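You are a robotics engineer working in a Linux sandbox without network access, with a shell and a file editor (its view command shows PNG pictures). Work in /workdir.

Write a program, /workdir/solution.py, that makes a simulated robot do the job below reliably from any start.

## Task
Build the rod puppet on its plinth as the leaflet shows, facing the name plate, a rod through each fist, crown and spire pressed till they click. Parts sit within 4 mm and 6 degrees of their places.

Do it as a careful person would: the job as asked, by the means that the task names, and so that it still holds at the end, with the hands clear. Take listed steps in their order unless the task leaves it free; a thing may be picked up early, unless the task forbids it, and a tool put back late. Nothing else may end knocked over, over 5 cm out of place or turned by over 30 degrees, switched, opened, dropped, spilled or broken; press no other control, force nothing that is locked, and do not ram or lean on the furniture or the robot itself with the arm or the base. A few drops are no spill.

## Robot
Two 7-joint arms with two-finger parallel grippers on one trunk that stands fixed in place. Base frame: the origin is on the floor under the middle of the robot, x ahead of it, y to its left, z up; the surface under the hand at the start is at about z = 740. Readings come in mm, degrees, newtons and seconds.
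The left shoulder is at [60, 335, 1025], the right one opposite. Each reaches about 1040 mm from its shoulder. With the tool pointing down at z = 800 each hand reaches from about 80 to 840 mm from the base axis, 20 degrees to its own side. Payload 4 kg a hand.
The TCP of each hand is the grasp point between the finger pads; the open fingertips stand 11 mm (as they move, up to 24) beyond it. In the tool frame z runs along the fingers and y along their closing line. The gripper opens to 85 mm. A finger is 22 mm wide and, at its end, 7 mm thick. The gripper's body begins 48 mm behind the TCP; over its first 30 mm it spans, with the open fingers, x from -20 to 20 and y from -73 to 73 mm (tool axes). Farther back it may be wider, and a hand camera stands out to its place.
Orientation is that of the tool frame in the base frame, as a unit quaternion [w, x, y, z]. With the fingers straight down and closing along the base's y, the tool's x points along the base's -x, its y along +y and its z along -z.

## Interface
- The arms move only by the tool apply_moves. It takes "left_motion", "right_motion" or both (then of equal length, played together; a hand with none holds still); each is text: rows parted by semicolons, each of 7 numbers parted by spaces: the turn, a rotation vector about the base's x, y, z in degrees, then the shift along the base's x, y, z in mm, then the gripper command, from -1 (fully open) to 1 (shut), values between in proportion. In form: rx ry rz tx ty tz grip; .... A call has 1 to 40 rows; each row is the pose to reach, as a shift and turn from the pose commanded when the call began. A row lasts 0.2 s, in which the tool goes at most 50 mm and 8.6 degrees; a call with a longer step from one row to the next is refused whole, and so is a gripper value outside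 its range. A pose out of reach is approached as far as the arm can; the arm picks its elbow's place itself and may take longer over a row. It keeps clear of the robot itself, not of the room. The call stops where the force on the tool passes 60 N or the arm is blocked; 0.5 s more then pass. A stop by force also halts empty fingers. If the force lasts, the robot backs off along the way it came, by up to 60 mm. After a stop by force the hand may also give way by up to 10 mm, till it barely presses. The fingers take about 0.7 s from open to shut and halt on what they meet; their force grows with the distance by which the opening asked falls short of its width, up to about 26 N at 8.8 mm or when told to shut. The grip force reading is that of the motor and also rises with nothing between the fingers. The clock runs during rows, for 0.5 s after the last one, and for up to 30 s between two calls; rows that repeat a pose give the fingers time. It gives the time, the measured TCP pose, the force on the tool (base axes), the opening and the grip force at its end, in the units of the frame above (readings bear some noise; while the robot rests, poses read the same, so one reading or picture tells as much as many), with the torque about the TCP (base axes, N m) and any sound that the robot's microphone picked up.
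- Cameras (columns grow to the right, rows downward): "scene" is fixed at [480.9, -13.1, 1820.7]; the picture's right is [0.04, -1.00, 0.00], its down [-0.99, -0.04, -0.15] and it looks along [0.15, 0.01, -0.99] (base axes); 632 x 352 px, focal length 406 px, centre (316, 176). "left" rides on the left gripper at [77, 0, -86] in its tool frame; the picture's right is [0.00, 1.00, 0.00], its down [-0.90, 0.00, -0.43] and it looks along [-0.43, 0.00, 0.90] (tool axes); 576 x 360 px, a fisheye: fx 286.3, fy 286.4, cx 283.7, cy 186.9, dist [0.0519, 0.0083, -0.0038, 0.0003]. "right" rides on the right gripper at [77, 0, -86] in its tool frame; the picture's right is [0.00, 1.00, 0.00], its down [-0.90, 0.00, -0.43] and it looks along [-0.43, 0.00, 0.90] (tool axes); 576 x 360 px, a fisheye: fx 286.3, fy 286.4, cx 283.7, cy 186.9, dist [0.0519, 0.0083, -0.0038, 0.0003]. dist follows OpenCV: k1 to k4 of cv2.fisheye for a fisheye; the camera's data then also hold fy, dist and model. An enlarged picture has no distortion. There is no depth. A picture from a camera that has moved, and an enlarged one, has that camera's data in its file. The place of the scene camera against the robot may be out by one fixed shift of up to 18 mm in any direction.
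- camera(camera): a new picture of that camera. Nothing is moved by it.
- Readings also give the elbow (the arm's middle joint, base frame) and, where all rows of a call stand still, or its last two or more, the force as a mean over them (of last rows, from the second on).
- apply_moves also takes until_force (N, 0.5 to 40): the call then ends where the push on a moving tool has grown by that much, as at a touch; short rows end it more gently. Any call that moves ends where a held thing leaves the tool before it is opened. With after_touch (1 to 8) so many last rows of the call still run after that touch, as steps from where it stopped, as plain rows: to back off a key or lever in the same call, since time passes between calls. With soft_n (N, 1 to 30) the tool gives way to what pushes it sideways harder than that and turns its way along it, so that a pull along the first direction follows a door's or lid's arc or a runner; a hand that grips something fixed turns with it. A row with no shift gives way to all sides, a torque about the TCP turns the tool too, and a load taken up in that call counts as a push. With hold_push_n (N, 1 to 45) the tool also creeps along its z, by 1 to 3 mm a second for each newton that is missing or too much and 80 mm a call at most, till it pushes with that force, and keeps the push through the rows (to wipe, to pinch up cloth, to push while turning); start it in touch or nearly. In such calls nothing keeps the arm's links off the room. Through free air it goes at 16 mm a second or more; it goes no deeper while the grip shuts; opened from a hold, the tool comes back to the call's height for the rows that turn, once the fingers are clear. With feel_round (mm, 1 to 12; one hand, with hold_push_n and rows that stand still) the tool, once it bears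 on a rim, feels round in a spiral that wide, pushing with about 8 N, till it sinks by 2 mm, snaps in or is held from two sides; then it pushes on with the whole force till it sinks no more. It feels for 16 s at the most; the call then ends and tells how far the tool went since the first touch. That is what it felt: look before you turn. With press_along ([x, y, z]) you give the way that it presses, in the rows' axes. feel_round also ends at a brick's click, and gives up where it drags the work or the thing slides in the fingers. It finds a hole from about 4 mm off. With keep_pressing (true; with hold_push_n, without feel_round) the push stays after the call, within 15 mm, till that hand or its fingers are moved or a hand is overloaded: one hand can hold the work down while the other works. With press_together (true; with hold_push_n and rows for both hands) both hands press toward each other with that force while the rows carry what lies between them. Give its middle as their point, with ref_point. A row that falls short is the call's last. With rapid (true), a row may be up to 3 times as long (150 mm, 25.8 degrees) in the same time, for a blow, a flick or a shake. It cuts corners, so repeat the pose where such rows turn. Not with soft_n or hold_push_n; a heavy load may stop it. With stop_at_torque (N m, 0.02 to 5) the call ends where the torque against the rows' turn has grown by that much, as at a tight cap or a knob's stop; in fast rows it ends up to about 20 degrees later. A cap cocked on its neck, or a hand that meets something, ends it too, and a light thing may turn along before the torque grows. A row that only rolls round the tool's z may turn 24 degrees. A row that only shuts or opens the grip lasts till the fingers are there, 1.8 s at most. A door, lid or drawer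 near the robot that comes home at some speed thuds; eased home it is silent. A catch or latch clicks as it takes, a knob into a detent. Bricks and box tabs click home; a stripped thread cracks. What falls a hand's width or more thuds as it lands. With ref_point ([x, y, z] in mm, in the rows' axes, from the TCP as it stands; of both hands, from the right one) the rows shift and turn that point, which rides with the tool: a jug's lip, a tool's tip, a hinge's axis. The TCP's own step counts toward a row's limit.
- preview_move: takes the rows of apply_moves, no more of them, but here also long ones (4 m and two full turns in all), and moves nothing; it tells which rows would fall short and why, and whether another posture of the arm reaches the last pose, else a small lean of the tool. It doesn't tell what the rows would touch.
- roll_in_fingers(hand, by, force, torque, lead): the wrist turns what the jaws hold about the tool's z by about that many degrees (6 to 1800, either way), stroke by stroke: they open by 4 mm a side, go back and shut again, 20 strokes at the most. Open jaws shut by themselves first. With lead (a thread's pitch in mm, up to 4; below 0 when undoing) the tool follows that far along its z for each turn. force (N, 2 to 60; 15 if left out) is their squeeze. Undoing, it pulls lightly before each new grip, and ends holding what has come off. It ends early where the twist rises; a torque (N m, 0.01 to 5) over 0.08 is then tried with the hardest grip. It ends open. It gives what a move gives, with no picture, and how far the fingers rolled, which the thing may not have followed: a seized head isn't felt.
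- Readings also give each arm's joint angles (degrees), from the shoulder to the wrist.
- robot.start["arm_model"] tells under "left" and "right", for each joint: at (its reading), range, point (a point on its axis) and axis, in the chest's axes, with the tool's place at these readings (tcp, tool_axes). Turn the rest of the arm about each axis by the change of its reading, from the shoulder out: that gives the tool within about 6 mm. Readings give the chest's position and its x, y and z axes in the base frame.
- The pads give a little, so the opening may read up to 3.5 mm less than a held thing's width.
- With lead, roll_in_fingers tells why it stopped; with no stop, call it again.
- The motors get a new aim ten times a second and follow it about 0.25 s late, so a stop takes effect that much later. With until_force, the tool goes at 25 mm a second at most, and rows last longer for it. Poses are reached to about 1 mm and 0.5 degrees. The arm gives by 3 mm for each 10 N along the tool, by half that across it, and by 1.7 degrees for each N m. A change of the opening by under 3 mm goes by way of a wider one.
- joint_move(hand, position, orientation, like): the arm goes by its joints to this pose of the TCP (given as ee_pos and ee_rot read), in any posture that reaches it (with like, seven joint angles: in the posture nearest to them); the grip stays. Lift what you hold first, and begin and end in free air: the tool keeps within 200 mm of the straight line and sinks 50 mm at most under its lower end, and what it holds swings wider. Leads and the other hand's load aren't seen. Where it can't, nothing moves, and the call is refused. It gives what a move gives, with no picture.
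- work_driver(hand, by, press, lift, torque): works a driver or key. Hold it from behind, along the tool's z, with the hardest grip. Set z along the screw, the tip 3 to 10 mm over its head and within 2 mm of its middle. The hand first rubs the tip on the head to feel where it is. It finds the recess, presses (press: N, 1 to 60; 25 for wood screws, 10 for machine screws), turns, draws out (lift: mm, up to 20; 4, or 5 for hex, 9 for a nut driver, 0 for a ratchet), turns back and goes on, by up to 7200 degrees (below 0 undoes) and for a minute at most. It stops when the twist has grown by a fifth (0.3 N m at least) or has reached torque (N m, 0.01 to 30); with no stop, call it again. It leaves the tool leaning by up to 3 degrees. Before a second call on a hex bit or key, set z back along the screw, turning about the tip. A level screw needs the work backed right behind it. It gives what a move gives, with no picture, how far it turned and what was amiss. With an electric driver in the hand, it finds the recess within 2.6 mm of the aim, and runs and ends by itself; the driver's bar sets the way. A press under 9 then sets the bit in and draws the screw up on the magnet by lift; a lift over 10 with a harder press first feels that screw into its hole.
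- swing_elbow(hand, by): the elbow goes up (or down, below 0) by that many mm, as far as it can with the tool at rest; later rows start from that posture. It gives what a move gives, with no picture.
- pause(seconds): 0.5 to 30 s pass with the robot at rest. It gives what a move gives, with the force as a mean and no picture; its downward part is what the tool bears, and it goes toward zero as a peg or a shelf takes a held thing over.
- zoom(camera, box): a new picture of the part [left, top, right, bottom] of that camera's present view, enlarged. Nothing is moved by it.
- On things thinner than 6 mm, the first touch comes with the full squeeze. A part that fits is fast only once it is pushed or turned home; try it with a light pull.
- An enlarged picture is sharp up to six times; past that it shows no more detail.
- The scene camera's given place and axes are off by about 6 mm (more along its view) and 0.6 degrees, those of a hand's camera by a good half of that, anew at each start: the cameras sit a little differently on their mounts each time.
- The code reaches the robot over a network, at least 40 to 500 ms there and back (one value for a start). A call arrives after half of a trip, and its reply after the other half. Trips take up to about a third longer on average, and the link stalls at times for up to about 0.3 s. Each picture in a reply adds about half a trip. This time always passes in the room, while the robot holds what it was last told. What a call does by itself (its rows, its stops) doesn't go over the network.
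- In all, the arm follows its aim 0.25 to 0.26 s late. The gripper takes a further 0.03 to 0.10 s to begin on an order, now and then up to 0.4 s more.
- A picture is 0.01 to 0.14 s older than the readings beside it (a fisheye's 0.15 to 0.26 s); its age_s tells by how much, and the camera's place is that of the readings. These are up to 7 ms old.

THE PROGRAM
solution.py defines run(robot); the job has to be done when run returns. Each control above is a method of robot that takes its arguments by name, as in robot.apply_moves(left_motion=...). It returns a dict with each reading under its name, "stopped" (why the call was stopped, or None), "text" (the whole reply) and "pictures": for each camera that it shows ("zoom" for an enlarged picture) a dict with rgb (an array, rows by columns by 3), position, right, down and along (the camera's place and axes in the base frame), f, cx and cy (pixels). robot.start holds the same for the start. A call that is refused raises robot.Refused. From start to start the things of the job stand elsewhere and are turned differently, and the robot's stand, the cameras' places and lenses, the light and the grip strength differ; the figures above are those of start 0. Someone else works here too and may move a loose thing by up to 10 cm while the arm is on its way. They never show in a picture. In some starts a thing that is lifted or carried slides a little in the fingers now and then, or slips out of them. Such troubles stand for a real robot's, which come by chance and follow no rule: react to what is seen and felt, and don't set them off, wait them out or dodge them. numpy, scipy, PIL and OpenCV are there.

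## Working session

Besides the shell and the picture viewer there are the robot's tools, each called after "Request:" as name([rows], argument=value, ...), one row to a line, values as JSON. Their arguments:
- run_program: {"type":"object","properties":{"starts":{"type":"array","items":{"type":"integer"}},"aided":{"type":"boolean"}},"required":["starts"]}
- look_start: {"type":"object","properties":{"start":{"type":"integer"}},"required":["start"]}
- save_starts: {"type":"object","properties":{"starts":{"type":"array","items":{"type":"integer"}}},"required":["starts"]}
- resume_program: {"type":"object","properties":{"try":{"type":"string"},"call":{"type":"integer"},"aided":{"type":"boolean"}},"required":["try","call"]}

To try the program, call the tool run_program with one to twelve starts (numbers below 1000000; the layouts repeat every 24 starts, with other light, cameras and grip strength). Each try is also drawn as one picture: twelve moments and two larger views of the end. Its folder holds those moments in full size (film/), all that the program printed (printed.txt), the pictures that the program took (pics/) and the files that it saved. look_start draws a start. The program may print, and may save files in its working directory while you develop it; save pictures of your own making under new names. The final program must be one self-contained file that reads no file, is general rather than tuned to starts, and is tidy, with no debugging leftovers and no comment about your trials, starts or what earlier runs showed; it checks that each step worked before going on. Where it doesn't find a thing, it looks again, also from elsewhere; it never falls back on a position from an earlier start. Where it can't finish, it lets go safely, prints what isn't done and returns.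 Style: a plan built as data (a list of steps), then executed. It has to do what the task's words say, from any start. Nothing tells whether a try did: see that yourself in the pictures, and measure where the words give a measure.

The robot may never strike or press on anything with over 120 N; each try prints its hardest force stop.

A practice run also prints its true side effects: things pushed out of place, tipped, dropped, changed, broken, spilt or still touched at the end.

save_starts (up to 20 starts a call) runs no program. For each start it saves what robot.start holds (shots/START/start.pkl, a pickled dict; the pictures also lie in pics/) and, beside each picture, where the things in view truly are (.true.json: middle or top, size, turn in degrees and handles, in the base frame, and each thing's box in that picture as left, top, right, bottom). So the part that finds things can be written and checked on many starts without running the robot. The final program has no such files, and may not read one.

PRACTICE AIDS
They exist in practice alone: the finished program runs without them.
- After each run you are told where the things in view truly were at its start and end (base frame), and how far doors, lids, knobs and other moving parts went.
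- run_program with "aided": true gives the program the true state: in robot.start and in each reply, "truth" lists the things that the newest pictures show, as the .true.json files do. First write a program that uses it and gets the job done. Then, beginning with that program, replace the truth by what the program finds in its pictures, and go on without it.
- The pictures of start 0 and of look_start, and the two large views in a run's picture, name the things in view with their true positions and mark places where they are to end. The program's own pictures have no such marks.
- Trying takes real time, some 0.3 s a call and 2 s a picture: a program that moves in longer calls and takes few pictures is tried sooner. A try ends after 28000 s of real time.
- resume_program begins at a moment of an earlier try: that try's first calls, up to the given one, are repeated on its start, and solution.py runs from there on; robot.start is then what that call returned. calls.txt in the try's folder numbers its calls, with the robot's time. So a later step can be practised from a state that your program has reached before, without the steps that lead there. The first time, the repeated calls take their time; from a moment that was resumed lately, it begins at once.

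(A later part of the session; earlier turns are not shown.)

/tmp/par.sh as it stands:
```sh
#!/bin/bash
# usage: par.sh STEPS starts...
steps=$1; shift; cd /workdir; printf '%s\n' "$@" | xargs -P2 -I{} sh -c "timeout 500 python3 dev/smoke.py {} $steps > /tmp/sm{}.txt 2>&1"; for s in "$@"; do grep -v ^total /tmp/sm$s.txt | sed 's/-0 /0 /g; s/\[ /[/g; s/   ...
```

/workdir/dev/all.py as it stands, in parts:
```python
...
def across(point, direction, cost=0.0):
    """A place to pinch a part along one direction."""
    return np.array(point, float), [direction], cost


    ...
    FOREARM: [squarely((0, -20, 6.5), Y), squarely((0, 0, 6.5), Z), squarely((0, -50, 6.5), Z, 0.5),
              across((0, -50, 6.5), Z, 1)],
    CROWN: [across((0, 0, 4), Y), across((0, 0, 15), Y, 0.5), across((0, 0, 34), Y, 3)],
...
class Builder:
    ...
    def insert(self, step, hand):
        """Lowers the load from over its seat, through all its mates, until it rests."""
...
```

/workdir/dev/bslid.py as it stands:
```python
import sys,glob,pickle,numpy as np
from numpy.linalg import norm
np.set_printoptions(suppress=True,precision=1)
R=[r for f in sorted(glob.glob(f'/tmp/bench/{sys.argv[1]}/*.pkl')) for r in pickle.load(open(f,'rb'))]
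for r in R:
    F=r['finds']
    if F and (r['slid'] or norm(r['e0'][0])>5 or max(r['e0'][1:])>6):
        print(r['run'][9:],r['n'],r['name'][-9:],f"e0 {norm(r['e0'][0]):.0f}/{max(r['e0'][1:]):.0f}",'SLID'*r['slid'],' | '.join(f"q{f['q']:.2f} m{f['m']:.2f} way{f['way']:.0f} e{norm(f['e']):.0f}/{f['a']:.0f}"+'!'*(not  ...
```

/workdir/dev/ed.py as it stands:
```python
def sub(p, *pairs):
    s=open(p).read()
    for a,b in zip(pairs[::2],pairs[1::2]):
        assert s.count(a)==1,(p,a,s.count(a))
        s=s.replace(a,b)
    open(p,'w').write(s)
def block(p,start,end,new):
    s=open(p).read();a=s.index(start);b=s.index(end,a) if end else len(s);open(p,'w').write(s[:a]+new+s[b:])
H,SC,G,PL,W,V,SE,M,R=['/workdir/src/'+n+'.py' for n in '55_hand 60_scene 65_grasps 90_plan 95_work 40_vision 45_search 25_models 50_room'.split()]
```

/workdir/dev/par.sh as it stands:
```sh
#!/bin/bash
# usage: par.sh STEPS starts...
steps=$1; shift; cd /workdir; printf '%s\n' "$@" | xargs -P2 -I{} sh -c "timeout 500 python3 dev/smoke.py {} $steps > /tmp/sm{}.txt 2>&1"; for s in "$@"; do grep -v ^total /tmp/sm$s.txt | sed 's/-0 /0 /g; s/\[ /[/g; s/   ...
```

```bash
cd /workdir; cat dev/tail.py; ls runs | tail -15; for s in 97 101; do d=$(ls -d runs/026_start$s); ls $d | head -20 | tr '\n' ' '; wc -l $d/calls.txt; tail -2 $d/calls.txt; done; cat dev/log.sh
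```

```text
# ---------------------------------------------------------------- development tail (not in the final program)
import pickle, time, os, json, resource, traceback
np.set_printoptions(suppress=True, linewidth=200, precision=2)
TRUE_NAMES = {'puppet plinth': PLINTH, 'centre rod': CENTRE_ROD, 'carved skirt': SKIRT, 'carved belt': BELT, 'painted torso': TORSO, 'gilt back wing': WING, 'gilt collar': COLLAR, 'white-faced head': HEAD, 'upper arm': UPPER_ARM, 'forearm': FOREARM, 'hand rod': HAND_ROD, 'gilt crown': CROWN, 'crown spire': SPIRE}
class Spy:
    def __init__(s, robot):
        s._r = robot; s.start = robot.start; s.Refused = robot.Refused; s.log = open('log.txt', 'w'); s.n = 0; s.t = 0; s.last_truth = None; s.t0 = time.time()
    def note(s, *a):
        print('   #', *a, file=s.log, flush=True)
    def __getattr__(s, name):
        f = getattr(s._r, name)
        def g(**k):
            d = {a: (v if not a.endswith('motion') else f"{v.count(';')+1}r " + ' '.join(f'{float(x):.1f}' for x in v.split(';')[-1].split())) if a not in ('position', 'like', 'orientation') else np.round(v, 0 if a != 'orientation' else 2).tolist() for a, v in k.items()}
            try: r = f(**k)
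            except s.Refused as e:
                s.n += 1
                print('REFUSED', name, *d.values(), e, file=s.log, flush=True); raise
            s.n += 1; s.t = r.get('time_s', s.t)
            side = k.get('hand') or next((a[:-7] for a in k if a.endswith('motion')), None)
            out = {a[len(side) + 1:]: r[a] for a in r if side and a in (side + '_ee_pos', side + '_force', side + '_width')}
            if name == 'pause': out = {a: r[a] for a in ('left_force', 'right_force')}
            if name == 'joint_move': out['dq'] = round(abs(np.array(r[side + '_joint angles']) - k['like']).max())
            extra = {a: r[a] for a in r if not a.startswith(('left_', 'right_', 'chest')) and 'joints allow' not in a and a not in ('text', 'pictures', 'time_s', 'truth') and r[a]}
            print(s.n, f'{s.t:.0f}s', name, (side or '')[:1].upper() if name == 'apply_moves' else '', *d.values(), '->', *out.values(), extra or '', file=s.log, flush=True)
            if any(w in r['text'] for w in ('click', 'thud', 'crack')) and not extra: s.note('TEXT', r['text'][-300:])
            if r.get('truth'):
                t = r['truth']; s.last_truth = t['things'] if isinstance(t, dict) else t
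            return r
        return g
def pack(v, **extra):
    p = dict(v.lens); p['rgb'] = cv2.imencode('.png', v.rgb)[1]
    return dict(picture=p, camera=v.camera.hand.side, screens=v.screens.astype('f4'), correction=v.camera.correction, **extra)
def against_truth(robot, b):
    near = [x for x in robot.last_truth or [] if TRUE_NAMES.get(x['name']) is b.shape]
    if not near or b.pose is None: return ''
    x = min(near, key=lambda x: norm(b.centre - x['centre']))
    yaw = '' if b.shape.round else f" yaw{wrap(np.degrees(np.arctan2(b.pose[1, 0], b.pose[0, 0])) - x['yaw']):+.0f}"
    return f"E={np.round(b.centre - x['centre'], 1)}{yaw} tilt {angle(b.pose[:3, 2], Z):.0f}/{x['tilt']}"
def instrument(robot):
    os.makedirs('looks', exist_ok=True); count = [0]
    locate = Scene.locate
    def spy_locate(scene, spreads, views):
        before = {b.name: b.pose for b in scene.known}
        out = locate(scene, spreads, views); count[0] += 1
        pickle.dump(dict(views=[pack(v) for v in views], before=before, spreads={b.name: r for b, r in spreads.items()}, tools={h.side: h.tool for h in scene.hands}, loads={h.side: h.load and h.load.name for h in scene.hands}, after={b.name: b.pose for b in spreads}, truth=robot.last_truth), open(f'looks/{count[0]:03}.pkl', 'wb'))
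        for b, f in out.items():
            if b.name != 'plinth' or f.match < .7 or norm(b.centre - place(before[b.name], b.shape.centre)) > 1:
                robot.note(f"look {count[0]}: {b.name} m={f.match:.2f} L={f.length:.0f} d={np.round(b.centre - place(before[b.name], b.shape.centre), 1)} r={np.round(rotvec(b.pose[:3, :3] @ before[b.name][:3, :3].T), 1)}", against_truth(robot, b))
        return out
    Scene.locate = spy_locate
    missed = Scene.missed
    def spy_missed(scene, views, bodies):
        out = missed(scene, views, bodies)
        if out:
            count[0] += 1
            pickle.dump(dict(views=[pack(v) for v in views], before={b.name: b.pose for b in scene.known}, truth=robot.last_truth), open(f'looks/{count[0]:03}.pkl', 'wb'))
            robot.note(f'look {count[0]}: MISSED', [(b.name, against_truth(robot, b)) for b in out])
        return out
    Scene.missed = spy_missed
    pictures = Scene._pictures; visits = []
    def visit(*a):
        V = pictures(*a); visits.append([pack(v) for v in V]); return V
    Scene._pictures = staticmethod(visit)
    survey = Scene.survey
    def spy_survey(scene, *a, **k):
        visits.clear()
        try: return survey(scene, *a, **k)
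        finally:
            pickle.dump(dict(visits=visits, truth=robot.last_truth, after={b.name: b.pose for b in scene.things}), open(f'visits{scene.surveys if scene.surveys > 1 else ""}.pkl', 'wb')); visits.clear()
            robot.note('surveyed; missing:', [b.name for b in scene.things if b.pose is None])
            pickle.dump(dict(poses={b.name: b.pose for b in scene.things}, table=scene.table), open(f'scene{scene.surveys}.pkl', 'wb'))
    Scene.survey = spy_survey
    seek = Scene.seek_load
    def spy_seek(scene, hand, views):
        T = hand.load.pose; seek(scene, hand, views)
        if hand.load.pose is not T: robot.note('SLID', np.round(hand.load.centre - place(T, hand.load.shape.centre), 1), round(gap(T, hand.load.pose)[1]), 'deg')
    Scene.seek_load = spy_seek
    def traced(cls, name):
        plain = getattr(cls, name)
        def g(self, *a, **k):
            c = time.process_time(); robot.note('>', name, *[getattr(x, 'side', None) or x.name for x in a if hasattr(x, 'side') or hasattr(x, 'name')])
            try: out = plain(self, *a, **k)
            except Exception as e:
                if not getattr(e, 'noted', 0): robot.note('!!', name, type(e).__name__, e); e.noted = 1
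                raise
            finally:
                if time.process_time() - c > 4: robot.note('<', name, f'cpu {time.process_time() - c:.0f}')
            if name == 'sight': robot.note(f'doubt {out[1]:.2f}')
            return out
        setattr(cls, name, g)
    for name in ('pickings', 'watch', 'grip', 'hand_over', 'set_down', 'sight', 'enter', 'press', 'fit_part', 'check', 'inspect', 'adjust', 'settle', 'make_room', 'slide_tray', 'recover'):
        if hasattr(Builder, name): traced(Builder, name)
    grip = Builder.grip
    def spy_grip(self, hand, part, grasp, width, *a, **k):
        robot.note(f'grasp at {grasp[:3, 3].round(0)} z={grasp[:3, 2]} y={grasp[:3, 1]} w={width:.1f}; world z={(part.pose @ grasp)[:3, 2]}')
        return grip(self, hand, part, grasp, width, *a, **k)
    Builder.grip = spy_grip
    carry_out = Builder.carry_out
    def spy_carry_out(self, step):
        sc = self.scene
        state = dict(n=robot.n, start={k: robot.start[k] for k in robot.start if k != 'truth'}, poses={b.name: b.pose for b in sc.things + [sc.unseen]}, built=[b.name for b in sc.built], table=sc.table, surveys=sc.surveys, tray_homes={t.name: T for t, T in self.tray_homes.items()}, clicked=set(self.clicked),
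                     hands=[dict(aim=h.aim, opening=h.opening, correction=h.camera.correction, colour_table=h.camera.colour_table, extra=getattr(h, 'dev_state', None)) for h in sc.hands])
        pickle.dump(state, open(f'state_{PLAN.index(step):02}.pkl', 'wb'))
        robot.note(f'===== {PLAN.index(step)} {step.name}  call {robot.n} sim {robot.t:.0f} real {time.time() - robot.t0:.0f} cpu {time.process_time():.0f} mem {resource.getrusage(0).ru_maxrss // 1024}')
        if PLAN.index(step) >= DEV.get('stop', 99): raise Trouble('dev stop')
        if DEV.get('survey_only'):
            sc.survey([(step.shape, step.seat)]); raise SystemError('surveyed')
        return carry_out(self, step)
    Builder.carry_out = spy_carry_out
DEV = json.load(open('/workdir/dev/dev.json')) if os.path.exists('/workdir/dev/dev.json') else {}
ATTEMPTS = DEV.get('attempts', ATTEMPTS)
_plain_run = run
def run(robot):
    resumed = robot.start.get('time_s', 0) > 0
    robot = Spy(robot); instrument(robot)
    try:
        if resumed:
            state = pickle.load(open(DEV['state'], 'rb')); now = robot.start; robot.start = state['start']; robot.n = state['n']
            init = Builder.__init__
            def restored(self, r):
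                init(self, r); sc = self.scene; self.troubles = set()
                for b in sc.things + [sc.unseen]: b.pose = state['poses'][b.name]
                sc.built = [self.bodies[n] for n in state['built']]; sc.table = state['table']; sc.surveys = state['surveys']; self.clicked = state.get('clicked', set()); self.tray_homes = {self.bodies[n]: T for n, T in state.get('tray_homes', {}).items()}
                for h, d in zip(sc.hands, state['hands']):
                    h.aim, h.opening, h.camera.correction, h.camera.colour_table = d['aim'], d['opening'], d['correction'], d['colour_table']
                sc.hands[0].rest()
            Builder.__init__ = restored
            inner = Builder.carry_out
            Builder.carry_out = lambda self, step: None if step.name in state['built'] and self.bodies[step.name] in self.scene.built else inner(self, step)
        _plain_run(robot)
    except Exception:
        robot.note(traceback.format_exc()); print(traceback.format_exc()[-600:] if 'surveyed' not in traceback.format_exc() else 'surveyed')
    robot.note(f'===== end call {robot.n} sim {robot.t:.0f} real {time.time() - robot.t0:.0f} cpu {time.process_time():.0f} mem {resource.getrusage(0).ru_maxrss // 1024}')
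024_start67
024_start69
024_start70
025_start72
025_start78
025_start81
025_start89
025_start91
025_start94
026_start100
026_start101
026_start111
026_start113
026_start115
026_start97
calls.txt film film.png log.txt looks pics printed.txt scene1.pkl scene2.pkl solution.py state_00.pkl state_01.pkl state_02.pkl state_03.pkl state_04.pkl state_05.pkl state_06.pkl state_07.pkl state_08.pkl state_09.pkl 1027 runs/026_start97/calls.txt
1026 2061.6 s joint_move
1027 2066.9 s joint_move
calls.txt film film.png log.txt looks pics printed.txt scene1.pkl scene2.pkl solution.py state_00.pkl state_01.pkl state_02.pkl state_03.pkl state_04.pkl state_05.pkl state_06.pkl state_07.pkl state_08.pkl state_09.pkl 1019 runs/026_start101/calls.txt
1018 1976.9 s joint_move
1019 1979.8 s joint_move
#!/bin/bash
# usage: dev/log.sh START|RUNDIR step[-step] [width] : the log of these steps
if [ -d "/workdir/runs/$1" ]; then d=/workdir/runs/$1; else d=$(ls -d /workdir/runs/*_start$1 | tail -1); fi
a=${2%-*}; b=${2#*-}
awk -v a=$a -v b=$b '/=====/{k=($3=="end")?k:$3} k>=a&&k<=b' $d/log.txt | grep -v -e ' zoom' -e ' camera' -e ' pause' -e '# < ' -e '> sight' ${JM:--e joint_move} | sed -E 's/(joint_move +[a-z]+) \[[^]]*\] \[[^]]*\] \[[^]]*\]/\1/; s/\.0([], ])/\1/g; s/([0-9]\.[0-9][0-9])[0-9]+/\1/g; s/\{.stopped.: "stopped in row ([0-9]+) [^:]*: the force on the tool changed[^}]*\}/TOUCH \1/; s/apply_moves/mv/; s/joint_move/jm/; s/, /,/g; s/ +/ /g; s/\[ /[/g; s/-0 /0 /g; s/\. / /g; s/\.\]/]/g; s/^ # //' | cut -c1-${3:-170}
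```

```bash
cd /workdir; for s in 97 101 100 111 113 115; do echo $s; grep "=====" runs/026_start$s/log.txt | tail -1; done; grep "=====" runs/026_start97/log.txt; awk '{print $4}' runs/026_start97/calls.txt | sort | uniq -c; cat runs/026_start97/printed.txt; cat runs/026_start101/printed.txt
```

```text
97
   # ===== end call 1029 sim 2067 real 2360 cpu 464 mem 468
101
   # ===== end call 1025 sim 1980 real 2351 cpu 513 mem 458
100
   # ===== end call 977 sim 1875 real 2271 cpu 469 mem 439
111
   # ===== end call 1823 sim 3542 real 3850 cpu 839 mem 442
113
   # ===== end call 909 sim 1849 real 2126 cpu 521 mem 435
115
   # ===== end call 1071 sim 2091 real 2466 cpu 507 mem 452
   # ===== 0 centre rod  call 0 sim 0 real 0 cpu 1 mem 90
   # ===== 1 skirt  call 131 sim 324 real 486 cpu 108 mem 428
   # ===== 2 belt  call 185 sim 440 real 624 cpu 141 mem 428
   # ===== 3 torso  call 238 sim 550 real 742 cpu 163 mem 428
   # ===== 4 wing  call 303 sim 680 real 902 cpu 194 mem 428
   # ===== 5 collar  call 405 sim 869 real 1095 cpu 229 mem 428
   # ===== 6 left upper arm  call 453 sim 952 real 1175 cpu 243 mem 459
   # ===== 7 right upper arm  call 565 sim 1192 real 1395 cpu 303 mem 459
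   # ===== 8 left forearm  call 635 sim 1335 real 1525 cpu 327 mem 459
   # ===== 9 right forearm  call 686 sim 1423 real 1609 cpu 342 mem 459
   # ===== 10 left hand rod  call 736 sim 1508 real 1707 cpu 361 mem 459
   # ===== 11 right hand rod  call 807 sim 1640 real 1926 cpu 395 mem 459
   # ===== 12 head  call 864 sim 1748 real 2051 cpu 413 mem 459
   # ===== 13 crown  call 909 sim 1826 real 2137 cpu 426 mem 459
   # ===== 14 spire  call 957 sim 1915 real 2225 cpu 440 mem 459
   # ===== 14 spire  call 1024 sim 2039 real 2350 cpu 464 mem 468
   # ===== end call 1029 sim 2067 real 2360 cpu 464 mem 468
    259 apply_moves
     16 camera
    243 joint_move
    158 pause
    351 zoom
left upper arm: the left upper arm isn't where it was
The puppet is built.
belt: the belt isn't where it was
torso: the left arm falls short
The puppet is built.
```

```bash
cd /workdir; cat src/40_vision.py
```

```text
# ------------------------------------------------------------------------------------------ vision

@dataclass(eq=False)
class Body:
    """A thing in the room; its pose is None while it isn't known.  Its riders are fitted with it as one."""
    name: str
    shape: Shape
    pose: np.ndarray = None
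    riders: tuple = ()

    @property
    def group(self):
        return [self, *self.riders]

    @property
    def centre(self):
        return place(self.pose, self.shape.centre)

    def distance(self, points):
        return self.shape.distance((points - self.pose[:3, 3]) @ self.pose[:3, :3])


def camera_pose(picture):
    R = np.stack([picture["right"], picture["down"], picture["along"]], 1)
    return pose(picture["position"], Rotation.from_matrix(R).as_matrix())


def to_pixels(lens, eye, points):
    """Pixel indices of points in a camera with this lens at this pose."""
    T = inv(eye).astype(points.dtype)
    x, y, z = T[:3, :3] @ points.reshape(-1, 3).T + T[:3, 3:]
    if lens.get("model") == "fisheye":
        r = np.sqrt(x * x + y * y + 1e-12)
        t = np.arctan2(r, z)
        k1, k2, k3, k4 = map(float, lens["dist"])
        s = np.minimum(t, 1.5) ** 2
        scale = t * (1 + s * (k1 + s * (k2 + s * (k3 + s * k4)))) / r
    else:
        scale = 1 / np.maximum(z, 1e-3)
    return np.stack([lens["cx"] - 0.5 + lens["f"] * x * scale,
                     lens["cy"] - 0.5 + lens.get("fy", lens["f"]) * y * scale], -1).reshape(*points.shape[:-1], 2)


# Each colour as a line from its lit to its shaded look: log red/green, log green/blue and log
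# brightness, all against those of the table top.
PALETTE = [(BLUE, (0, 0, 0.2), (0.03, 0.03, -0.7)), (WOOD, (0.26, 0.37, 0.55), (0.33, 0.5, -0.4)),
           (RED, (0.55, 0.11, 0.35), (1.0, 0.16, -0.2)), (RED, (0.9, 0.12, -0.9), (1.35, 0.25, -0.3)),
           (GOLD, (0.31, 0.62, 0.45), (0.42, 1.3, 0)), (GOLD, (0.38, 0.8, -0.4), (0.5, 1.3, -0.5)),
           (GREEN, (-0.08, 0.22, -0.1), (-0.28, 0.4, -0.6)), (GREEN, (-0.18, 0.35, -0.8), (0.12, 0.56, -0.9)),
           (WHITE, (0.16, 0.17, 0.75), (0.27, 0.35, -0.15)), (BLACK, (0.17, 0.12, -0.45), (0.22, 0.2, -1.4)),
           (BROWN, (0.48, 0.3, 0), (0.64, 0.6, -0.4)), (BROWN, (0.55, 0.35, -0.7), (0.7, 0.55, -1.1)),
           (CANE, (0.28, 0.48, 0.4), (0.37, 0.7, -0.5))]


def tone(rgb):
    r, g, b = np.moveaxis(np.log(np.asarray(rgb, np.float32) + 8), -1, 0)
    return np.stack([r - g, g - b, (r + g + b) / 3], -1)


def colour_table(table_tone):
    """For every rgb // 4, the colours that it may be under the light that gives the table this tone."""
    scale = np.array([0.05, 0.07, 0.3], np.float32)
    tones = tone(np.indices((64,) * 3).reshape(3, -1).T * 4 + 1.5) / scale
    misses = []
    for _, lit, shaded in PALETTE:
        logs = (table_tone + np.linspace(lit, shaded, 30)) @ [[2 / 3, -1 / 3, -1 / 3], [1 / 3, 1 / 3, -2 / 3], [1, 1, 1]]
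        looks = tone(np.minimum(np.exp(logs) - 8, 254)) / scale
        misses.append(np.sqrt(abs(np.sum(tones ** 2, 1) + np.min(np.sum(looks ** 2, 1)[:, None] - 2 * looks @ tones.T, 0))))
    likely = np.array(misses) < np.minimum(np.min(misses, 0) + 0.7, 5)
    bits = np.array([colour for colour, _, _ in PALETTE], np.uint16)[:, None]
    return (np.bitwise_or.reduce(likely * bits) | np.uint16(SEEN)).reshape(64, 64, 64)


class View:
    """A picture with its camera and the spheres of the robot that stood in its way."""

    def __init__(self, picture, camera, screens):
        self.lens, self.rgb, self.camera = picture, picture["rgb"], camera
        self.size = np.array(self.rgb.shape[1::-1])
        self.given = camera_pose(picture)
        self.pose = self.given @ camera.correction
        corner = max(angle(self.ray(pixel), self.ray(self.size / 2)) for pixel in (SQUARE + 1) * self.size / 2) + 8
        rays = screens[:, :3] - self.eye
        spans = np.degrees(np.arcsin(np.minimum(screens[:, 3] / norm(rays, axis=1), 1)))
        self.screens = screens[angle(rays, self.ray(self.size / 2)) < corner + spans]

    @property
    def eye(self):
        return self.pose[:3, 3]

    def ray(self, pixel):
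        """The rough direction in which a pixel looks."""
        offset = (np.asarray(pixel) - [self.lens["cx"], self.lens["cy"]]) / self.lens["f"]
        depth = norm(offset) / np.tan(norm(offset) + 1e-9) if self.lens.get("model") == "fisheye" else 1
        return self.pose[:3, :3] @ unit([*offset, depth + 1e-9])

    def project(self, points):
        return to_pixels(self.lens, self.pose, points)

    def holds(self, pixels, border=0):
        inside = (pixels >= border) & (pixels <= self.size - 1 - border)
        return inside[..., 0] & inside[..., 1]

    def table_tones(self):
        spots = np.stack(np.meshgrid(np.arange(520, 880, 12), np.arange(-520, 450, 12), TABLE_Z), -1).reshape(-1, 3)
        pixels = np.rint(self.project(spots)).astype(int)
        columns, rows = pixels[self.holds(pixels)].T
        return tone(self.rgb[rows, columns])

    @cached_property
    def colours(self):
        """The colours that each pixel may be; 0 where the robot covers it."""
        r, g, b = np.moveaxis(cv2.GaussianBlur(self.rgb, (0, 0), 0.7) // 4, -1, 0)
        colours = self.camera.colour_table[r, g, b]
        for x, y, z, radius in self.screens:
            ray = np.array([x, y, z]) - self.eye
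            if angle(ray, self.pose[:3, 2]) + math.degrees(radius / norm(ray)) < 80:
                rim = self.project(np.array([x, y, z]) + 1.1 * radius * CIRCLE[::4] @ axes_from(ray, [0.6, 0.48, 0.64]).T[:2])
                cv2.fillConvexPoly(colours, np.rint(rim).astype(np.int32), 0)
        return colours

    def colours_without(self, bodies):
        """The pixels' colours, but 0 where one of these bodies accounts for them.  Wood counts as
        table, as other things may lie on it; the printed leaflet may show any colour."""
        covered = np.zeros(self.colours.shape, np.uint16)
        for body in bodies:
            for rings, colours in body.shape.solids:
                corners = place(body.pose, rings.reshape(-1, 3))
                own = SEEN if body.shape is LEAFLET else int(np.bitwise_or.reduce(colours, None))
                if body.shape is LEAFLET:
                    corners = place(body.pose, LEAFLET.cloud)
                corners = corners[angle(corners - self.eye, self.pose[:3, 2]) < 70]
                if len(corners) > 2:
                    hull = cv2.convexHull(np.rint(self.project(corners)).astype(np.int32))
                    x, y, width, height = cv2.boundingRect(hull)
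                    patch = covered[max(y - 3, 0):max(y + height + 3, 0), max(x - 3, 0):max(x + width + 3, 0)]
                    if patch.size:
                        solid, hull = np.zeros_like(patch), hull - [max(x - 3, 0), max(y - 3, 0)]
                        patch |= cv2.polylines(cv2.fillConvexPoly(solid, hull, own), [hull], True, own, 4)
        wooden = covered & (WOOD | BROWN)
        as_table = self.colours & ~wooden | np.uint16(BLUE) * (self.colours & wooden > 0)
        return as_table * (self.colours & (covered ^ wooden) == 0)


def sample(image, pixels):
    """The image's values at the nearest pixels; 0 outside."""
    flat = np.clip(pixels, -9, 2000).astype(np.float32).reshape(-1, pixels.shape[-2], 2)
    return np.concatenate([cv2.remap(image, flat[i:i + 30000], None, cv2.INTER_NEAREST)
                           for i in range(0, len(flat), 30000)]).reshape(pixels.shape[:-1])


def hidden(points, eye, bodies, screens, graze=0.1):
    """Which of the points a body or a sphere (x, y, z, radius) hides from the eye."""
    rays, length = unit(eye - points), norm(eye - points, axis=1)
    covered = np.zeros(len(points), bool)
    if len(screens):
        centres = screens[:, :3] - eye
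        along = -rays @ centres.T
        covered = np.any((np.sum(centres ** 2, 1) - along ** 2 < screens[:, 3] ** 2)
                         & (along > 0) & (along < length[:, None] + 0.5 * screens[:, 3]), 1)
    for body in bodies:
        centre, reach = body.centre - eye, body.shape.radius + graze
        along = length + rays @ centre
        live = np.flatnonzero(~covered & (along > -reach) & (centre @ centre - (rays @ centre) ** 2 < reach ** 2))
        gone = np.maximum(along[live] - reach, 0)
        while len(live):
            free = body.distance(points[live] + gone[:, None] * rays[live])
            hit = free < graze
            covered[live[hit]] = True
            gone = gone + np.maximum(free, 0.7 * body.shape.cell)
            on = ~hit & (gone < np.minimum(along[live] + reach, length[live]))
            live, gone = live[on], gone[on]
    return covered


def outline(body, view, bodies, count=350):
    """Points on the edges of a body that show in a view, their outward normals across the line of
    sight, their colours, and the length of edge that each stands for."""
    middle, run, n1, n2, line, colour = body.shape.edges
    sight = unit(place(inv(body.pose), view.eye) - middle)
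    a, b = np.einsum("ij,ij->i", n1, sight), np.einsum("ij,ij->i", n2, sight)
    rim = a * b < 0
    pick = np.flatnonzero(rim | line & (np.minimum(a, b) > 0.02))
    pick = pick[view.holds(view.project(place(body.pose, middle[pick])), 4)]
    if len(pick) < 5:
        return (), (), (), 0
    length = np.cumsum(norm(np.cross(run[pick], sight[pick]), axis=1))
    pick = pick[np.unique(np.searchsorted(length, (np.arange(count) + 0.5) * length[-1] / count))]
    outward = unit(n1[pick] + n2[pick])
    across = unit(np.cross(run[pick], sight[pick]))
    across *= np.where(np.sum(across * outward, 1) < 0, -1, 1)[:, None]
    off = np.where(rim[pick, None], across, outward + 0.5 * sight[pick]) * 1.5 * body.shape.cell
    seen = pick[keep := ~hidden(place(body.pose, middle[pick] + off), view.eye, bodies, view.screens)]
    return (place(body.pose, middle[seen]), across[keep] @ body.pose[:3, :3].T,
            np.where(rim[seen], colour[seen], 0), length[-1] / len(pick))


GAMMA = 1.8
LIGHT = (np.arange(256, dtype=np.float32) / 255) ** GAMMA


def smooth(rows, width):
    return cv2.GaussianBlur(rows, (2 * math.ceil(2.5 * width) + 1, 1), width, borderType=cv2.BORDER_REPLICATE)


class Probe:
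    """The edge strengths of a picture along short lines across a body's outline."""
    SAMPLES = 81

    def __init__(self, body, view, bodies, reach):
        self.points, self.normals, colours, self.piece = outline(body, view, bodies)
        if not len(self.points):
            return
        self.pixels, self.rim = view.project(self.points), colours > 0
        self.across = view.project(self.points + self.normals) - self.pixels
        run = unit(view.project(self.points + np.cross(self.normals, unit(view.eye - self.points))) - self.pixels)
        pixel = 1 / np.median(norm(self.across, axis=1))
        self.blur = max(0.15, 0.8 * pixel)
        self.offsets = np.linspace(-1, 1, self.SAMPLES) * (max(reach, 4 * self.blur) + 3 * self.blur)
        self.step = self.offsets[1] - self.offsets[0]
        lines = self.pixels[:, None] + self.offsets[:, None] * self.across[:, None]
        light = sum(LIGHT[cv2.remap(view.rgb, (lines + k * run[:, None]).astype(np.float32), None, cv2.INTER_LINEAR,
                                    borderMode=cv2.BORDER_REPLICATE)] for k in (-2.2, -0.7, 0.7, 2.2)) / 4
        width = max(1.2 * pixel / self.step, 0.8)
        slope = np.gradient(smooth(light, width), axis=1) * 2.5 * math.hypot(width, 0.9 * pixel / self.step)
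        r, g, b = np.moveaxis(slope / (GAMMA * (smooth(light, 4 * width) + 0.05)), -1, 0)
        self.slope = np.sqrt(((r + g + b) / 3) ** 2 + 0.45 * ((r - g) ** 2 + (g - b) ** 2 + (b - r) ** 2))
        self.strength = self.slope / (self.slope + 0.12)
        own = (sample(view.colours, lines) & colours[:, None] > 0).astype(np.float32)
        span = max(1, round(1.5 * self.blur / self.step))
        own = np.pad(ndimage.uniform_filter1d(own, 2 * span + 1, axis=1), ((0, 0), (2 * span, 2 * span)), "edge")
        within, without = own[:, :self.SAMPLES], own[:, -self.SAMPLES:]
        self.fitting = np.where(colours[:, None] > 0, 0.25 + 0.75 * within * (1 - 0.5 * without), 0.7)

    def levers(self, about):
        """How far each point moves along its normal for a shift (mm) and a turn (degrees)."""
        return np.c_[self.normals, np.radians(np.cross(self.points - about, self.normals))]

    def peaks(self, width):
        """For each line the offset and strength of the likeliest edge."""
        s = self.slope
        is_peak = (s[:, 1:-1] >= s[:, :-2]) & (s[:, 1:-1] > s[:, 2:])
        merit = is_peak * (self.strength * self.fitting)[:, 1:-1] / (1 + (self.offsets[1:-1] / width) ** 2)
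        rows, k = np.arange(len(s)), merit.argmax(1) + 1
        a, b, c = s[rows, k - 1], s[rows, k], s[rows, k + 1]
        offset = self.offsets[k] + self.step * np.clip((a - c) / (2 * np.minimum(a - 2 * b + c, -1e-9)), -1, 1)
        trust = np.clip((b - 0.025) / 0.1, 0, 1) * np.minimum(1.6 * self.fitting[rows, k], 1)
        return offset, trust * is_peak[rows, k - 1]


@dataclass
class Fit:
    """How well a fitted body matches the pictures: the share of its outline that lies on edges, the
    length of outline in sight, and the information on its shift and turn about its centre.  'errors'
    are its rows of a square root of the covariance of all that was fitted together."""
    match: float
    length: float
    information: np.ndarray
    errors: np.ndarray
    centre: np.ndarray

    def errors_at(self, point):
        return self.errors[:3] + lever(point - self.centre) @ self.errors[3:]


def lever(arm):
    """The matrix that tells how a small turn moves the end of an arm."""
    return np.radians(np.cross(np.eye(3), arm)).T


def nudged(T, change, about):
    return shifted(turned(T, change[3:], about), change[:3])


def nudge(movers, change, about):
    for mover in movers:
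        mover.pose = nudged(mover.pose, change, about)


def spread(shift, turn, axes=np.eye(3), arm=np.zeros(3)):
    """A square root of the covariance of a shift and a turn whose deviations lie along these axes,
    for a centre that lies at the end of an arm from the pivot."""
    return np.block([[axes * shift, lever(arm) @ axes * turn], [np.zeros((3, 3)), axes * turn]])


def coarse_fit(pairs, everything, root, rng, opposed=()):
    """The shift and turn within a spread by which outlines gather the most edge, and how much.  Each pair is
    a body and a view in which it moves; in the opposed ones it is the view that moves."""
    first = [*pairs, *opposed][0][0]
    reach = 2.5 * (norm(root[:3], 2) + 0.012 * first.shape.radius * norm(root[3:], 2))
    reach = float(np.clip(reach, 2, 6 + 6 * first.shape.cell))
    probes = {p: sign for sign, some in ((1, pairs), (-1, opposed)) for pair in some
              if len((p := Probe(*pair, everything, reach)).points)}
    if not probes:
        return np.zeros(6), 0.0
    levers = np.vstack([sign * p.levers(first.centre) / p.step for p, sign in probes.items()]) @ root
    strength = np.vstack([p.strength * p.fitting for p in probes])
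    strength -= strength.mean(1, keepdims=True)
    strength[:, [0, -1]] = 0
    rows = np.arange(len(levers))[::max(1, len(levers) // 300)]
    tries = rng.normal(size=(1500, 6)) * rng.uniform(0.1, 1.2, (1500, 1))
    for blur, jitter in ((4, 0.35), (3, 0.2), (2, 0.1), (1, 0.05), (0.7, 0)):
        columns = np.clip(tries @ levers[rows].T + Probe.SAMPLES / 2, 0, Probe.SAMPLES - 1).astype(int)
        soft = smooth(ndimage.maximum_filter1d(strength[rows], int(blur + 1), axis=1), blur)
        score = soft[np.arange(len(rows)), columns].mean(1) - max(0.002, 0.8 / len(levers)) * np.sum(tries ** 2, 1)
        best = tries[np.argsort(-score)[:25]]
        tries = np.vstack([best, np.repeat(best, 30, 0) + jitter * rng.normal(size=(750, 6))])
    return root @ best[0], score.max()


class Station:
    """The views that a camera took from one place, and the load that was in its hand."""

    def __init__(self, views, bodies):
        load = views[0].camera.hand.load
        self.views, self.loads = views, [b for b in bodies if load and b.name == load.name]
        self.group = self.views + self.loads

    @property
    def centre(self):
        return self.views[0].eye

    @classmethod
    def all_of(cls, views, bodies):
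        groups = {}
        for view in views:
            groups.setdefault(next((first for first in groups if norm(first.eye - view.eye) < 2), view), []).append(view)
        return [cls(group, bodies) for group in groups.values()]


def fit(spreads, views, others=(), play=0.5):
    """Fits the poses of bodies, each within its spread, to the edges in the views.  Every camera may be out of
    place by about the play, together with its hand's load, and every outline may be swollen by about the blur.
    If a load is among the bodies, all end where they are as seen from its hand."""
    bodies, rng = list(spreads), np.random.default_rng(0)
    members = [member for body in bodies for member in body.group]
    everything = [*members, *(b for b in others if b not in members)]
    stations, starts = Station.all_of(views, bodies), [view.pose for view in views]
    roots = {**spreads, **{station: spread(play, 0.14 * play) for station in stations}}
    own = dict(zip(roots, np.eye(6 * len(roots)).reshape(len(roots), 6, -1)))
    holders = {load: station for station in stations for load in station.loads}
    drift = np.zeros(6 * len(roots))

    def move(mover, change):
        nudge(mover.group, change, mover.centre)
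        drift[:] += change @ own[mover]

    def motion(body):
        """How a body moves with all the unknowns."""
        holder = holders.get(body)
        return own[body] + (spread(1, 1, arm=body.centre - holder.centre) @ own[holder] if holder else 0)

    for share, mover in itertools.product((1, 0.35), sorted(roots, key=lambda mover: mover in holders)):
        if mover in spreads:
            move(mover, coarse_fit(list(itertools.product(mover.group, views)), everything, roots[mover] * share, rng)[0])
        elif play > 1 and len(stations) > 1:
            carried = [(load, view) for load in mover.loads for view in views if view not in mover.views]
            passed = [(member, view) for member in members for view in mover.views if member not in mover.loads]
            move(mover, coarse_fit(carried, everything, spread(play * share, 0), rng, passed)[0])
    prior = sum(own[mover].T @ np.linalg.inv(root @ root.T) @ own[mover] for mover, root in roots.items())
    for width in (1.0, 0.6, 0.4, 0.3):
        H, g, tally = prior.copy(), -prior @ drift, {body: np.zeros(2) for body in bodies}
        for body, station in itertools.product(bodies, stations):
            for member, view in itertools.product(body.group, station.views):
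                probe = Probe(member, view, everything, 3 * width)
                if len(probe.points):
                    tolerance = max(width, 1.5 * probe.blur)
                    offset, trust = probe.peaks(tolerance)
                    J = probe.levers(body.centre) @ motion(body) - probe.levers(station.centre) @ own[station]
                    weight = trust / (1 + (offset / tolerance) ** 2) ** 2 * probe.piece / 6 / probe.blur ** 2
                    swell, firmness = weight * probe.rim, weight @ probe.rim + probe.blur ** -2
                    H += J.T @ (J * weight[:, None]) - np.outer(swell @ J, swell @ J) / firmness
                    g += J.T @ (offset * weight) - (swell @ J) * (swell @ offset) / firmness
                    tally[body] += probe.piece * np.array([trust @ (abs(offset) < 0.3 + 1.5 * probe.blur), len(trust)])
        for mover, change in zip(roots, np.linalg.solve(H, g).reshape(-1, 6)):
            move(mover, change)
    for station in holders.values():
        back = starts[views.index(station.views[0])] @ inv(station.views[0].pose)
        for member in members:
            member.pose = back @ member.pose
    for view, start in zip(views, starts):
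        view.pose = start
    errors = np.linalg.cholesky(np.linalg.inv(H))
    return {body: Fit(on_edges / max(length, 1e-9), length, own[body] @ H @ own[body].T, motion(body) @ errors, body.centre)
            for body, (on_edges, length) in tally.items()}


def calibrate(body, sightings):
    """Sets the cameras' corrections and the pose of a level body so that they agree best with
    sightings, each a view and the pose and fit that the body had in that view alone."""
    cameras = list(dict.fromkeys(view.camera for view, _, _ in sightings))
    sigmas = np.r_[100, 100, 1.5, 0.1, 0.1, 30, np.tile(np.repeat([4, 0.5], 3), len(cameras))]
    prior = np.r_[0, 0, TABLE_Z - body.shape.low[2] - body.pose[2, 3], swing(body.pose[:3, 2], Z), np.concatenate(
        [np.r_[-c.correction[:3, 3], -rotvec(c.correction[:3, :3])] for c in cameras])]
    rows = []
    for view, seen, found in sightings:
        J, R, sight = np.zeros((6, len(sigmas))), view.pose[:3, :3], body.centre - view.eye
        k = 6 + 6 * cameras.index(view.camera)
        J[:, :6], J[:, k:k + 6] = np.eye(6), -spread(1, 1, R, sight)
        miss = np.r_[place(seen, body.shape.centre) - body.centre, rotvec(seen[:3, :3] @ body.pose[:3, :3].T)]
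        bias = spread(norm(sight) * np.array([5e-4, 5e-4, 3e-3]), [0.4, 0.4, 0.06], axes_from(sight, R[:, 1]))
        rows.append((J, miss, np.linalg.inv(np.linalg.inv(found.information) + bias @ bias.T)))
    change, trust = None, np.ones(len(rows))
    for _ in range(6):
        H = np.diag(sigmas ** -2.0) + sum(t * J.T @ W @ J for t, (J, _, W) in zip(trust, rows))
        change = np.linalg.solve(H, prior / sigmas ** 2 + sum(t * J.T @ W @ miss for t, (J, miss, W) in zip(trust, rows)))
        trust = np.array([1 / (1 + (J @ change - miss) @ W @ (J @ change - miss) / 12) for J, miss, W in rows])
    body.pose = nudged(body.pose, change[:6], body.centre)
    for camera, own in zip(cameras, change[6:].reshape(-1, 6)):
        camera.correction = camera.correction @ pose(own[:3], rot(own[3:]))
```

```bash
cd /workdir; python3 - <<'E'
import sys; sys.path.insert(0,'dev')
from ed import *
sub(G,"across((0, -50, 6.5), Z, 1)],","across((0, -50, 6.5), Z, 4)],")
E
python3 dev/bslid.py st2 | grep -E "^(89|72|94)" | head -30
```

```text
72 15 torso e0 1/1 SLID q0.58 m0.71 way3 e2/1 | q0.66 m0.81 way3 e4/1
72 26 collar e0 1/0 SLID q0.59 m0.71 way1 e2/3 | q0.68 m0.75 way2 e2/3 | q0.67 m0.77 way2 e2/1
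72 32 upper arm e0 1/1 SLID q0.44 m0.83 way1 e1/1 | q0.49 m0.84 way2 e1/0
72 40 upper arm e0 6/5  q0.63 m0.82 way4 e2/2 | q0.64 m0.79 way7 e2/2
72 46 t forearm e0 2/1 SLID q0.70 m0.73 way3 e0/1 | q0.76 m0.83 way3 e1/1
72 50 t forearm e0 1/24  q0.54 m0.66 way0 e1/22! | q0.52 m0.62 way1 e2/22 | q0.52 m0.69 way2 e2/0
72 73 head e0 4/6 SLID q0.59 m0.66 way1 e3/6 | q0.68 m0.82 way3 e3/1
89 21 wing e0 2/2 SLID q0.56 m0.71 way1 e2/1 | q0.61 m0.74 way0 e1/1 | q0.58 m0.75 way2 e1/1
89 22 wing e0 1/4 SLID q0.48 m0.81 way2 e3/4 | q0.56 m0.80 way7 e1/8
89 23 wing e0 3/8  q0.65 m0.75 way1 e3/7 | q0.66 m0.76 way1 e3/8 | q0.65 m0.73 way2 e4/6
89 26 wing e0 1/6 SLID q0.58 m0.76 way5 e2/3 | q0.69 m0.90 way7 e2/1
89 34 collar e0 1/1 SLID q0.52 m0.71 way2 e3/1 | q0.54 m0.72 way1 e3/2 | q0.60 m0.72 way1 e2/2
89 40 upper arm e0 2/1 SLID q0.52 m0.73 way2 e1/1 | q0.46 m0.60 way1 e1/0 | q0.55 m0.73 way2 e1/0
89 47 upper arm e0 2/1 SLID q0.43 m0.77 way0 e2/1 | q0.49 m0.73 way3 e2/0 | q0.48 m0.74 way3 e2/1
89 52 t forearm e0 6/28 SLID q0.33 m0.48 way1 e6/27 | q0.35 m0.53 way4 e4/25 | q0.59 m0.83 way4 e2/0
89 54 t forearm e0 3/30 SLID q0.35 m0.47 way1 e3/29 | q0.35 m0.48 way1 e3/28 | q0.60 m0.78 way2 e1/0
89 57 t forearm e0 3/17 SLID q0.46 m0.62 way1 e2/15 | q0.50 m0.65 way1 e2/13 | q0.57 m0.79 way2 e2/0
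```

```bash
cd /workdir; kill -- -$(cat /tmp/bash_jobs.1000/123e8805d085/pid) 2>/dev/null; pkill -f bench.py; mkdir -p /tmp/routes; cat dev/build.sh; dev/build.sh dev/tail.py; time dev/par.sh 0,1,2,3,4,5,6,7,8,9,10,11,12,13,14 7 13 16 18
```

```text
#!/bin/bash
# usage: dev/build.sh [tail.py ...]
cd /workdir; cat src/*.py "$@" > solution.py; python3 -m py_compile solution.py && wc -l solution.py
2851 solution.py
7 centre rod cpu 15 sim 47 r at[3 -3 113] z[-0.7 0.7 -0.3] y[0.7 0.7 0 ] w10
7 skirt cpu 9 sim 51 l at[1 -1 55] z[-0.7 0.7 -0.3] y[0.7 0.7 0 ] w55
7 belt cpu 3 sim 54 l at[0 -12 23] z[0 0.9 -0.5] y[1 0 0] w42
7 torso cpu 1 sim 52 l at[0 -2 50] z[0 0.5 -0.9] y[1 0 0] w76
7 wing cpu 18 sim 120 l at[-19 0 65] z[-0.7 0 -0.7] y[0 1 0] w8 | r at[44 0 40] z[-0.7 0 0.7] y[0 -1 0] w8 | l at[-16 0 82] z[1 0 -0.3] y[0 1 0] w8
7 collar cpu 3 sim 60 l at[4 7 26] z[-0.4 -0.6 -0.7] y[0.9 -0.5 0 ] w34
7 left upper arm cpu 10 sim 45 r at[31 0 -8] z[-0.3 0 -1 ] y[0 1 0] w15
7 right upper arm cpu 6 sim 123 r at[51 0 -49] z[-0.5 0 0.9] y[0 1 -0] w17 | l at[33 0 9] z[-1 0 -0.3] y[0 -1 0] w15
7 left forearm cpu 3 sim 63 l at[0 -39 5] z[0 1 -0.3] y[1 0 0] w18
7 right forearm cpu 1 sim 48 r at[0 -30 22] z[0 0.3 -1 ] y[1 0 0] w12
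7 left hand rod cpu 12 sim 59 r at[-2 -6 200] z[0.1 0.5 -0.9] y[1 -0.3 0 ] w13
7 right hand rod cpu 6 sim 58 r at[-3 -6 200] z[0.3 0.4 -0.9] y[0.9 -0.5 0 ] w13
7 head cpu 6 sim 58 l at[0 -3 47] z[0 0.7 -0.7] y[1 0 0] w39
7 crown cpu 4 sim 51 r at[-5 -3 35] z[0.2 0.1 -1 ] y[0.5 -0.9 0 ] w39
7 spire cpu 5 sim 43 l at[0 8 26] z[0 -0.7 -0.7] y[-1 0 0] w18
13 centre rod cpu 15 sim 59 l at[9 -2 121] z[-0.7 0.2 -0.7] y[-0.3 -1 0 ] w10
13 skirt cpu 9 sim 55 l at[-1 0 56] z[0.7 0 -0.7] y[0 1 0] w57
13 belt cpu 2 sim 46 l at[-7 -7 27] z[0.4 0.4 -0.9] y[-0.7 0.7 0 ] w42
13 torso cpu 1 sim 46 l at[0 -2 50] z[0 0.5 -0.9] y[1 0 0] w76
13 wing cpu 31 sim 167 l at[19 0 76] z[-0.9 0 -0.5] y[0 1 0] w8 | r at[31 0 29] z[-0.5 0 0.9] y[0 1 0] w8 | l at[-43 0 58] z[0.9 0 -0.5] y[0 1 0] w8 | r at[16 0 82] z[-1 0 -0.3] y[0 1 0] w8
13 collar cpu 4 sim 58 r at[0 -13 23] z[0 0.9 -0.5] y[1 0 0] w34
13 left upper arm cpu 18 sim 65 r at[31 0 -8] z[-0.3 0 -1 ] y[0 1 0] w15
13 right upper arm cpu 8 sim 112 l at[57 -14 -38] z[-0.9 0.5 0 ] y[0 0 1] w15 | r at[8 0 3] z[1 0 0] y[0 -1 0] w16 | l at[57 14 -38] z[-0.9 -0.5 0 ] y[0 0 1] w15
13 left forearm cpu 2 sim 55 l at[0 -39 10] z[0 0.9 -0.5] y[-1 0 -0] w18
13 right forearm cpu 1 sim 62 r at[0 -34 19] z[0 0.5 -0.9] y[-1 0 -0] w12
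13 left hand rod cpu 14 sim 61 r at[-7 -6 198] z[0.5 0.5 -0.7] y[-0.7 0.7 0 ] w13
13 right hand rod cpu 7 sim 87 l at[-2 -4 189] z[0.5 0.9 0 ] y[0.9 -0.5 0 ] w13
13 head cpu 3 sim 63 l at[0 -4 46] z[0 0.9 -0.5] y[1 0 0] w39
13 crown cpu 4 sim 52 r at[4 4 35] z[-0.2 -0.2 -1 ] y[-0.7 0.7 0 ] w39
13 spire cpu 5 sim 46 l at[-9 9 23] z[0.6 -0.6 -0.5] y[-0.7 -0.7 0 ] w18
16 centre rod cpu 15 sim 47 l at[5 -8 121] z[-0.4 0.6 -0.7] y[-0.9 -0.5 0 ] w10
16 skirt cpu 10 sim 52 l at[1 -1 56] z[-0.4 0.7 -0.5] y[-0.9 -0.5 0 ] w55
16 belt cpu 3 sim 63 r at[10 3 27] z[-0.5 -0.1 -0.9] y[-0.3 1 0 ] w42
16 torso cpu 2 sim 65 l at[0 -3 49] z[0 0.9 -0.5] y[1 0 0] w76
16 wing cpu 4 sim 120 TRAY [ 0. -30] -28 | r at[86 40 52] z[-0.2 0.4 -0.9] y[0.9 0.5 0 ] w26 | r at[15 0 60] z[-0.7 0 -0.7] y[0 1 0] w8 | TRAY [0. 30] 28 | r at[88 36 59] z[-0.2 0.4 -0.9] y[-0.9 -0.5 0 ] w26
16 collar cpu 6 sim 74 r at[0 13 23] z[0 -0.9 -0.5] y[-1 0 0] w34
16 left upper arm cpu 21 sim 67 r at[44 0 -19] z[0 0 -1] y[0 1 -0] w17
16 right upper arm cpu 9 sim 77 r at[48 20 -38] z[0 -1 0] y[0 0 1] w15
16 left forearm cpu 28 sim 58 r at[0 -34 19] z[0 0.5 -0.9] y[1 0 0] w12
16 right forearm cpu 2 sim 70 r at[0 -30 22] z[0 0.3 -1 ] y[1 0 0] w12
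16 left hand rod cpu 14 sim 53 r at[-2 -3 202] z[0.1 0.2 -1 ] y[0.9 -0.5 0 ] w13
16 right hand rod cpu 7 sim 51 r at[-2 -6 200] z[0.1 0.5 -0.9] y[1 -0.3 0 ] w13
16 head cpu 3 sim 58 l at[0 -4 46] z[0 0.9 -0.5] y[1 0 -0] w39
16 crown cpu 4 sim 57 r at[3 -5 35] z[-0.1 0.2 -1 ] y[0.9 0.5 0 ] w39
16 spire cpu 8 sim 44 l at[0 -13 23] z[0 0.9 -0.5] y[1 0 0] w18
18 centre rod cpu 21 sim 66 l at[9 -2 121] z[-0.7 0.2 -0.7] y[-0.3 -1 0 ] w10
18 skirt cpu 11 sim 58 l at[-1 1 56] z[0.6 -0.6 -0.5] y[-0.7 -0.7 0 ] w55
18 belt cpu 3 sim 56 r at[2 2 27] z[-0.4 -0.4 -0.9] y[0.7 -0.7 0 ] w42
18 torso cpu 2 sim 59 l at[0 -2 50] z[0 0.5 -0.9] y[1 0 0] w76
18 wing cpu 29 sim 180 l at[40 0 61] z[-0.7 0 -0.7] y[0 1 0] w8 | r at[-35 0 31] z[0.7 0 0.7] y[0 -1 0] w8 | l at[31 0 29] z[-0.5 0 0.9] y[0 -1 0] w8 | r at[9 0 81] z[-0.7 0 -0.7] y[0 1 0] w8
18 collar cpu 3 sim 70 l at[0 8 26] z[0 -0.7 -0.7] y[1 0 0] w34
18 left upper arm cpu 10 sim 54 r at[31 0 -8] z[-0.3 0 -1 ] y[0 -1 -0] w15
18 right upper arm cpu 3 sim 68 r at[40 21 -38] z[0.4 -0.9 0 ] y[0 0 -1] w15
18 left forearm cpu 5 sim 68 l at[0 -39 5] z[0 1 -0.3] y[1 0 0] w18
18 right forearm cpu 4 sim 56 l at[0 -39 10] z[0 0.9 -0.5] y[1 0 0] w18
18 left hand rod cpu 16 sim 62 r at[6 -3 200] z[-0.4 0.3 -0.9] y[-0.5 -0.9 0 ] w13
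18 right hand rod cpu 7 sim 60 r at[9 -2 198] z[-0.7 0.2 -0.7] y[-0.3 -1 0 ] w13
18 head cpu 3 sim 54 l at[0 -3 47] z[0 0.7 -0.7] y[-1 0 0] w39
18 crown cpu 4 sim 48 r at[5 1 35] z[-0.2 -0.1 -1 ] y[-0.3 1 0 ] w39
18 spire cpu 5 sim 39 l at[2 -8 26] z[-0.2 0.7 -0.7] y[-1 -0.3 0 ] w18
real	4m12.161s
user	7m51.436s
sys	0m13.547s
```

```bash
cd /workdir; echo '{"attempts":7}' > dev/dev.json; free -m; df -h /workdir /tmp | cat; cp -r src /tmp/src_027
```

```text
               total        used        free      shared  buff/cache   available
Mem:            3987         367        3124          13         734        3619
Swap:              0           0           0
Filesystem      Size  Used Avail Use% Mounted on
/dev/vda        252G  9.0G   73G  12% /
/dev/vda        252G  9.0G   73G  12% /
```

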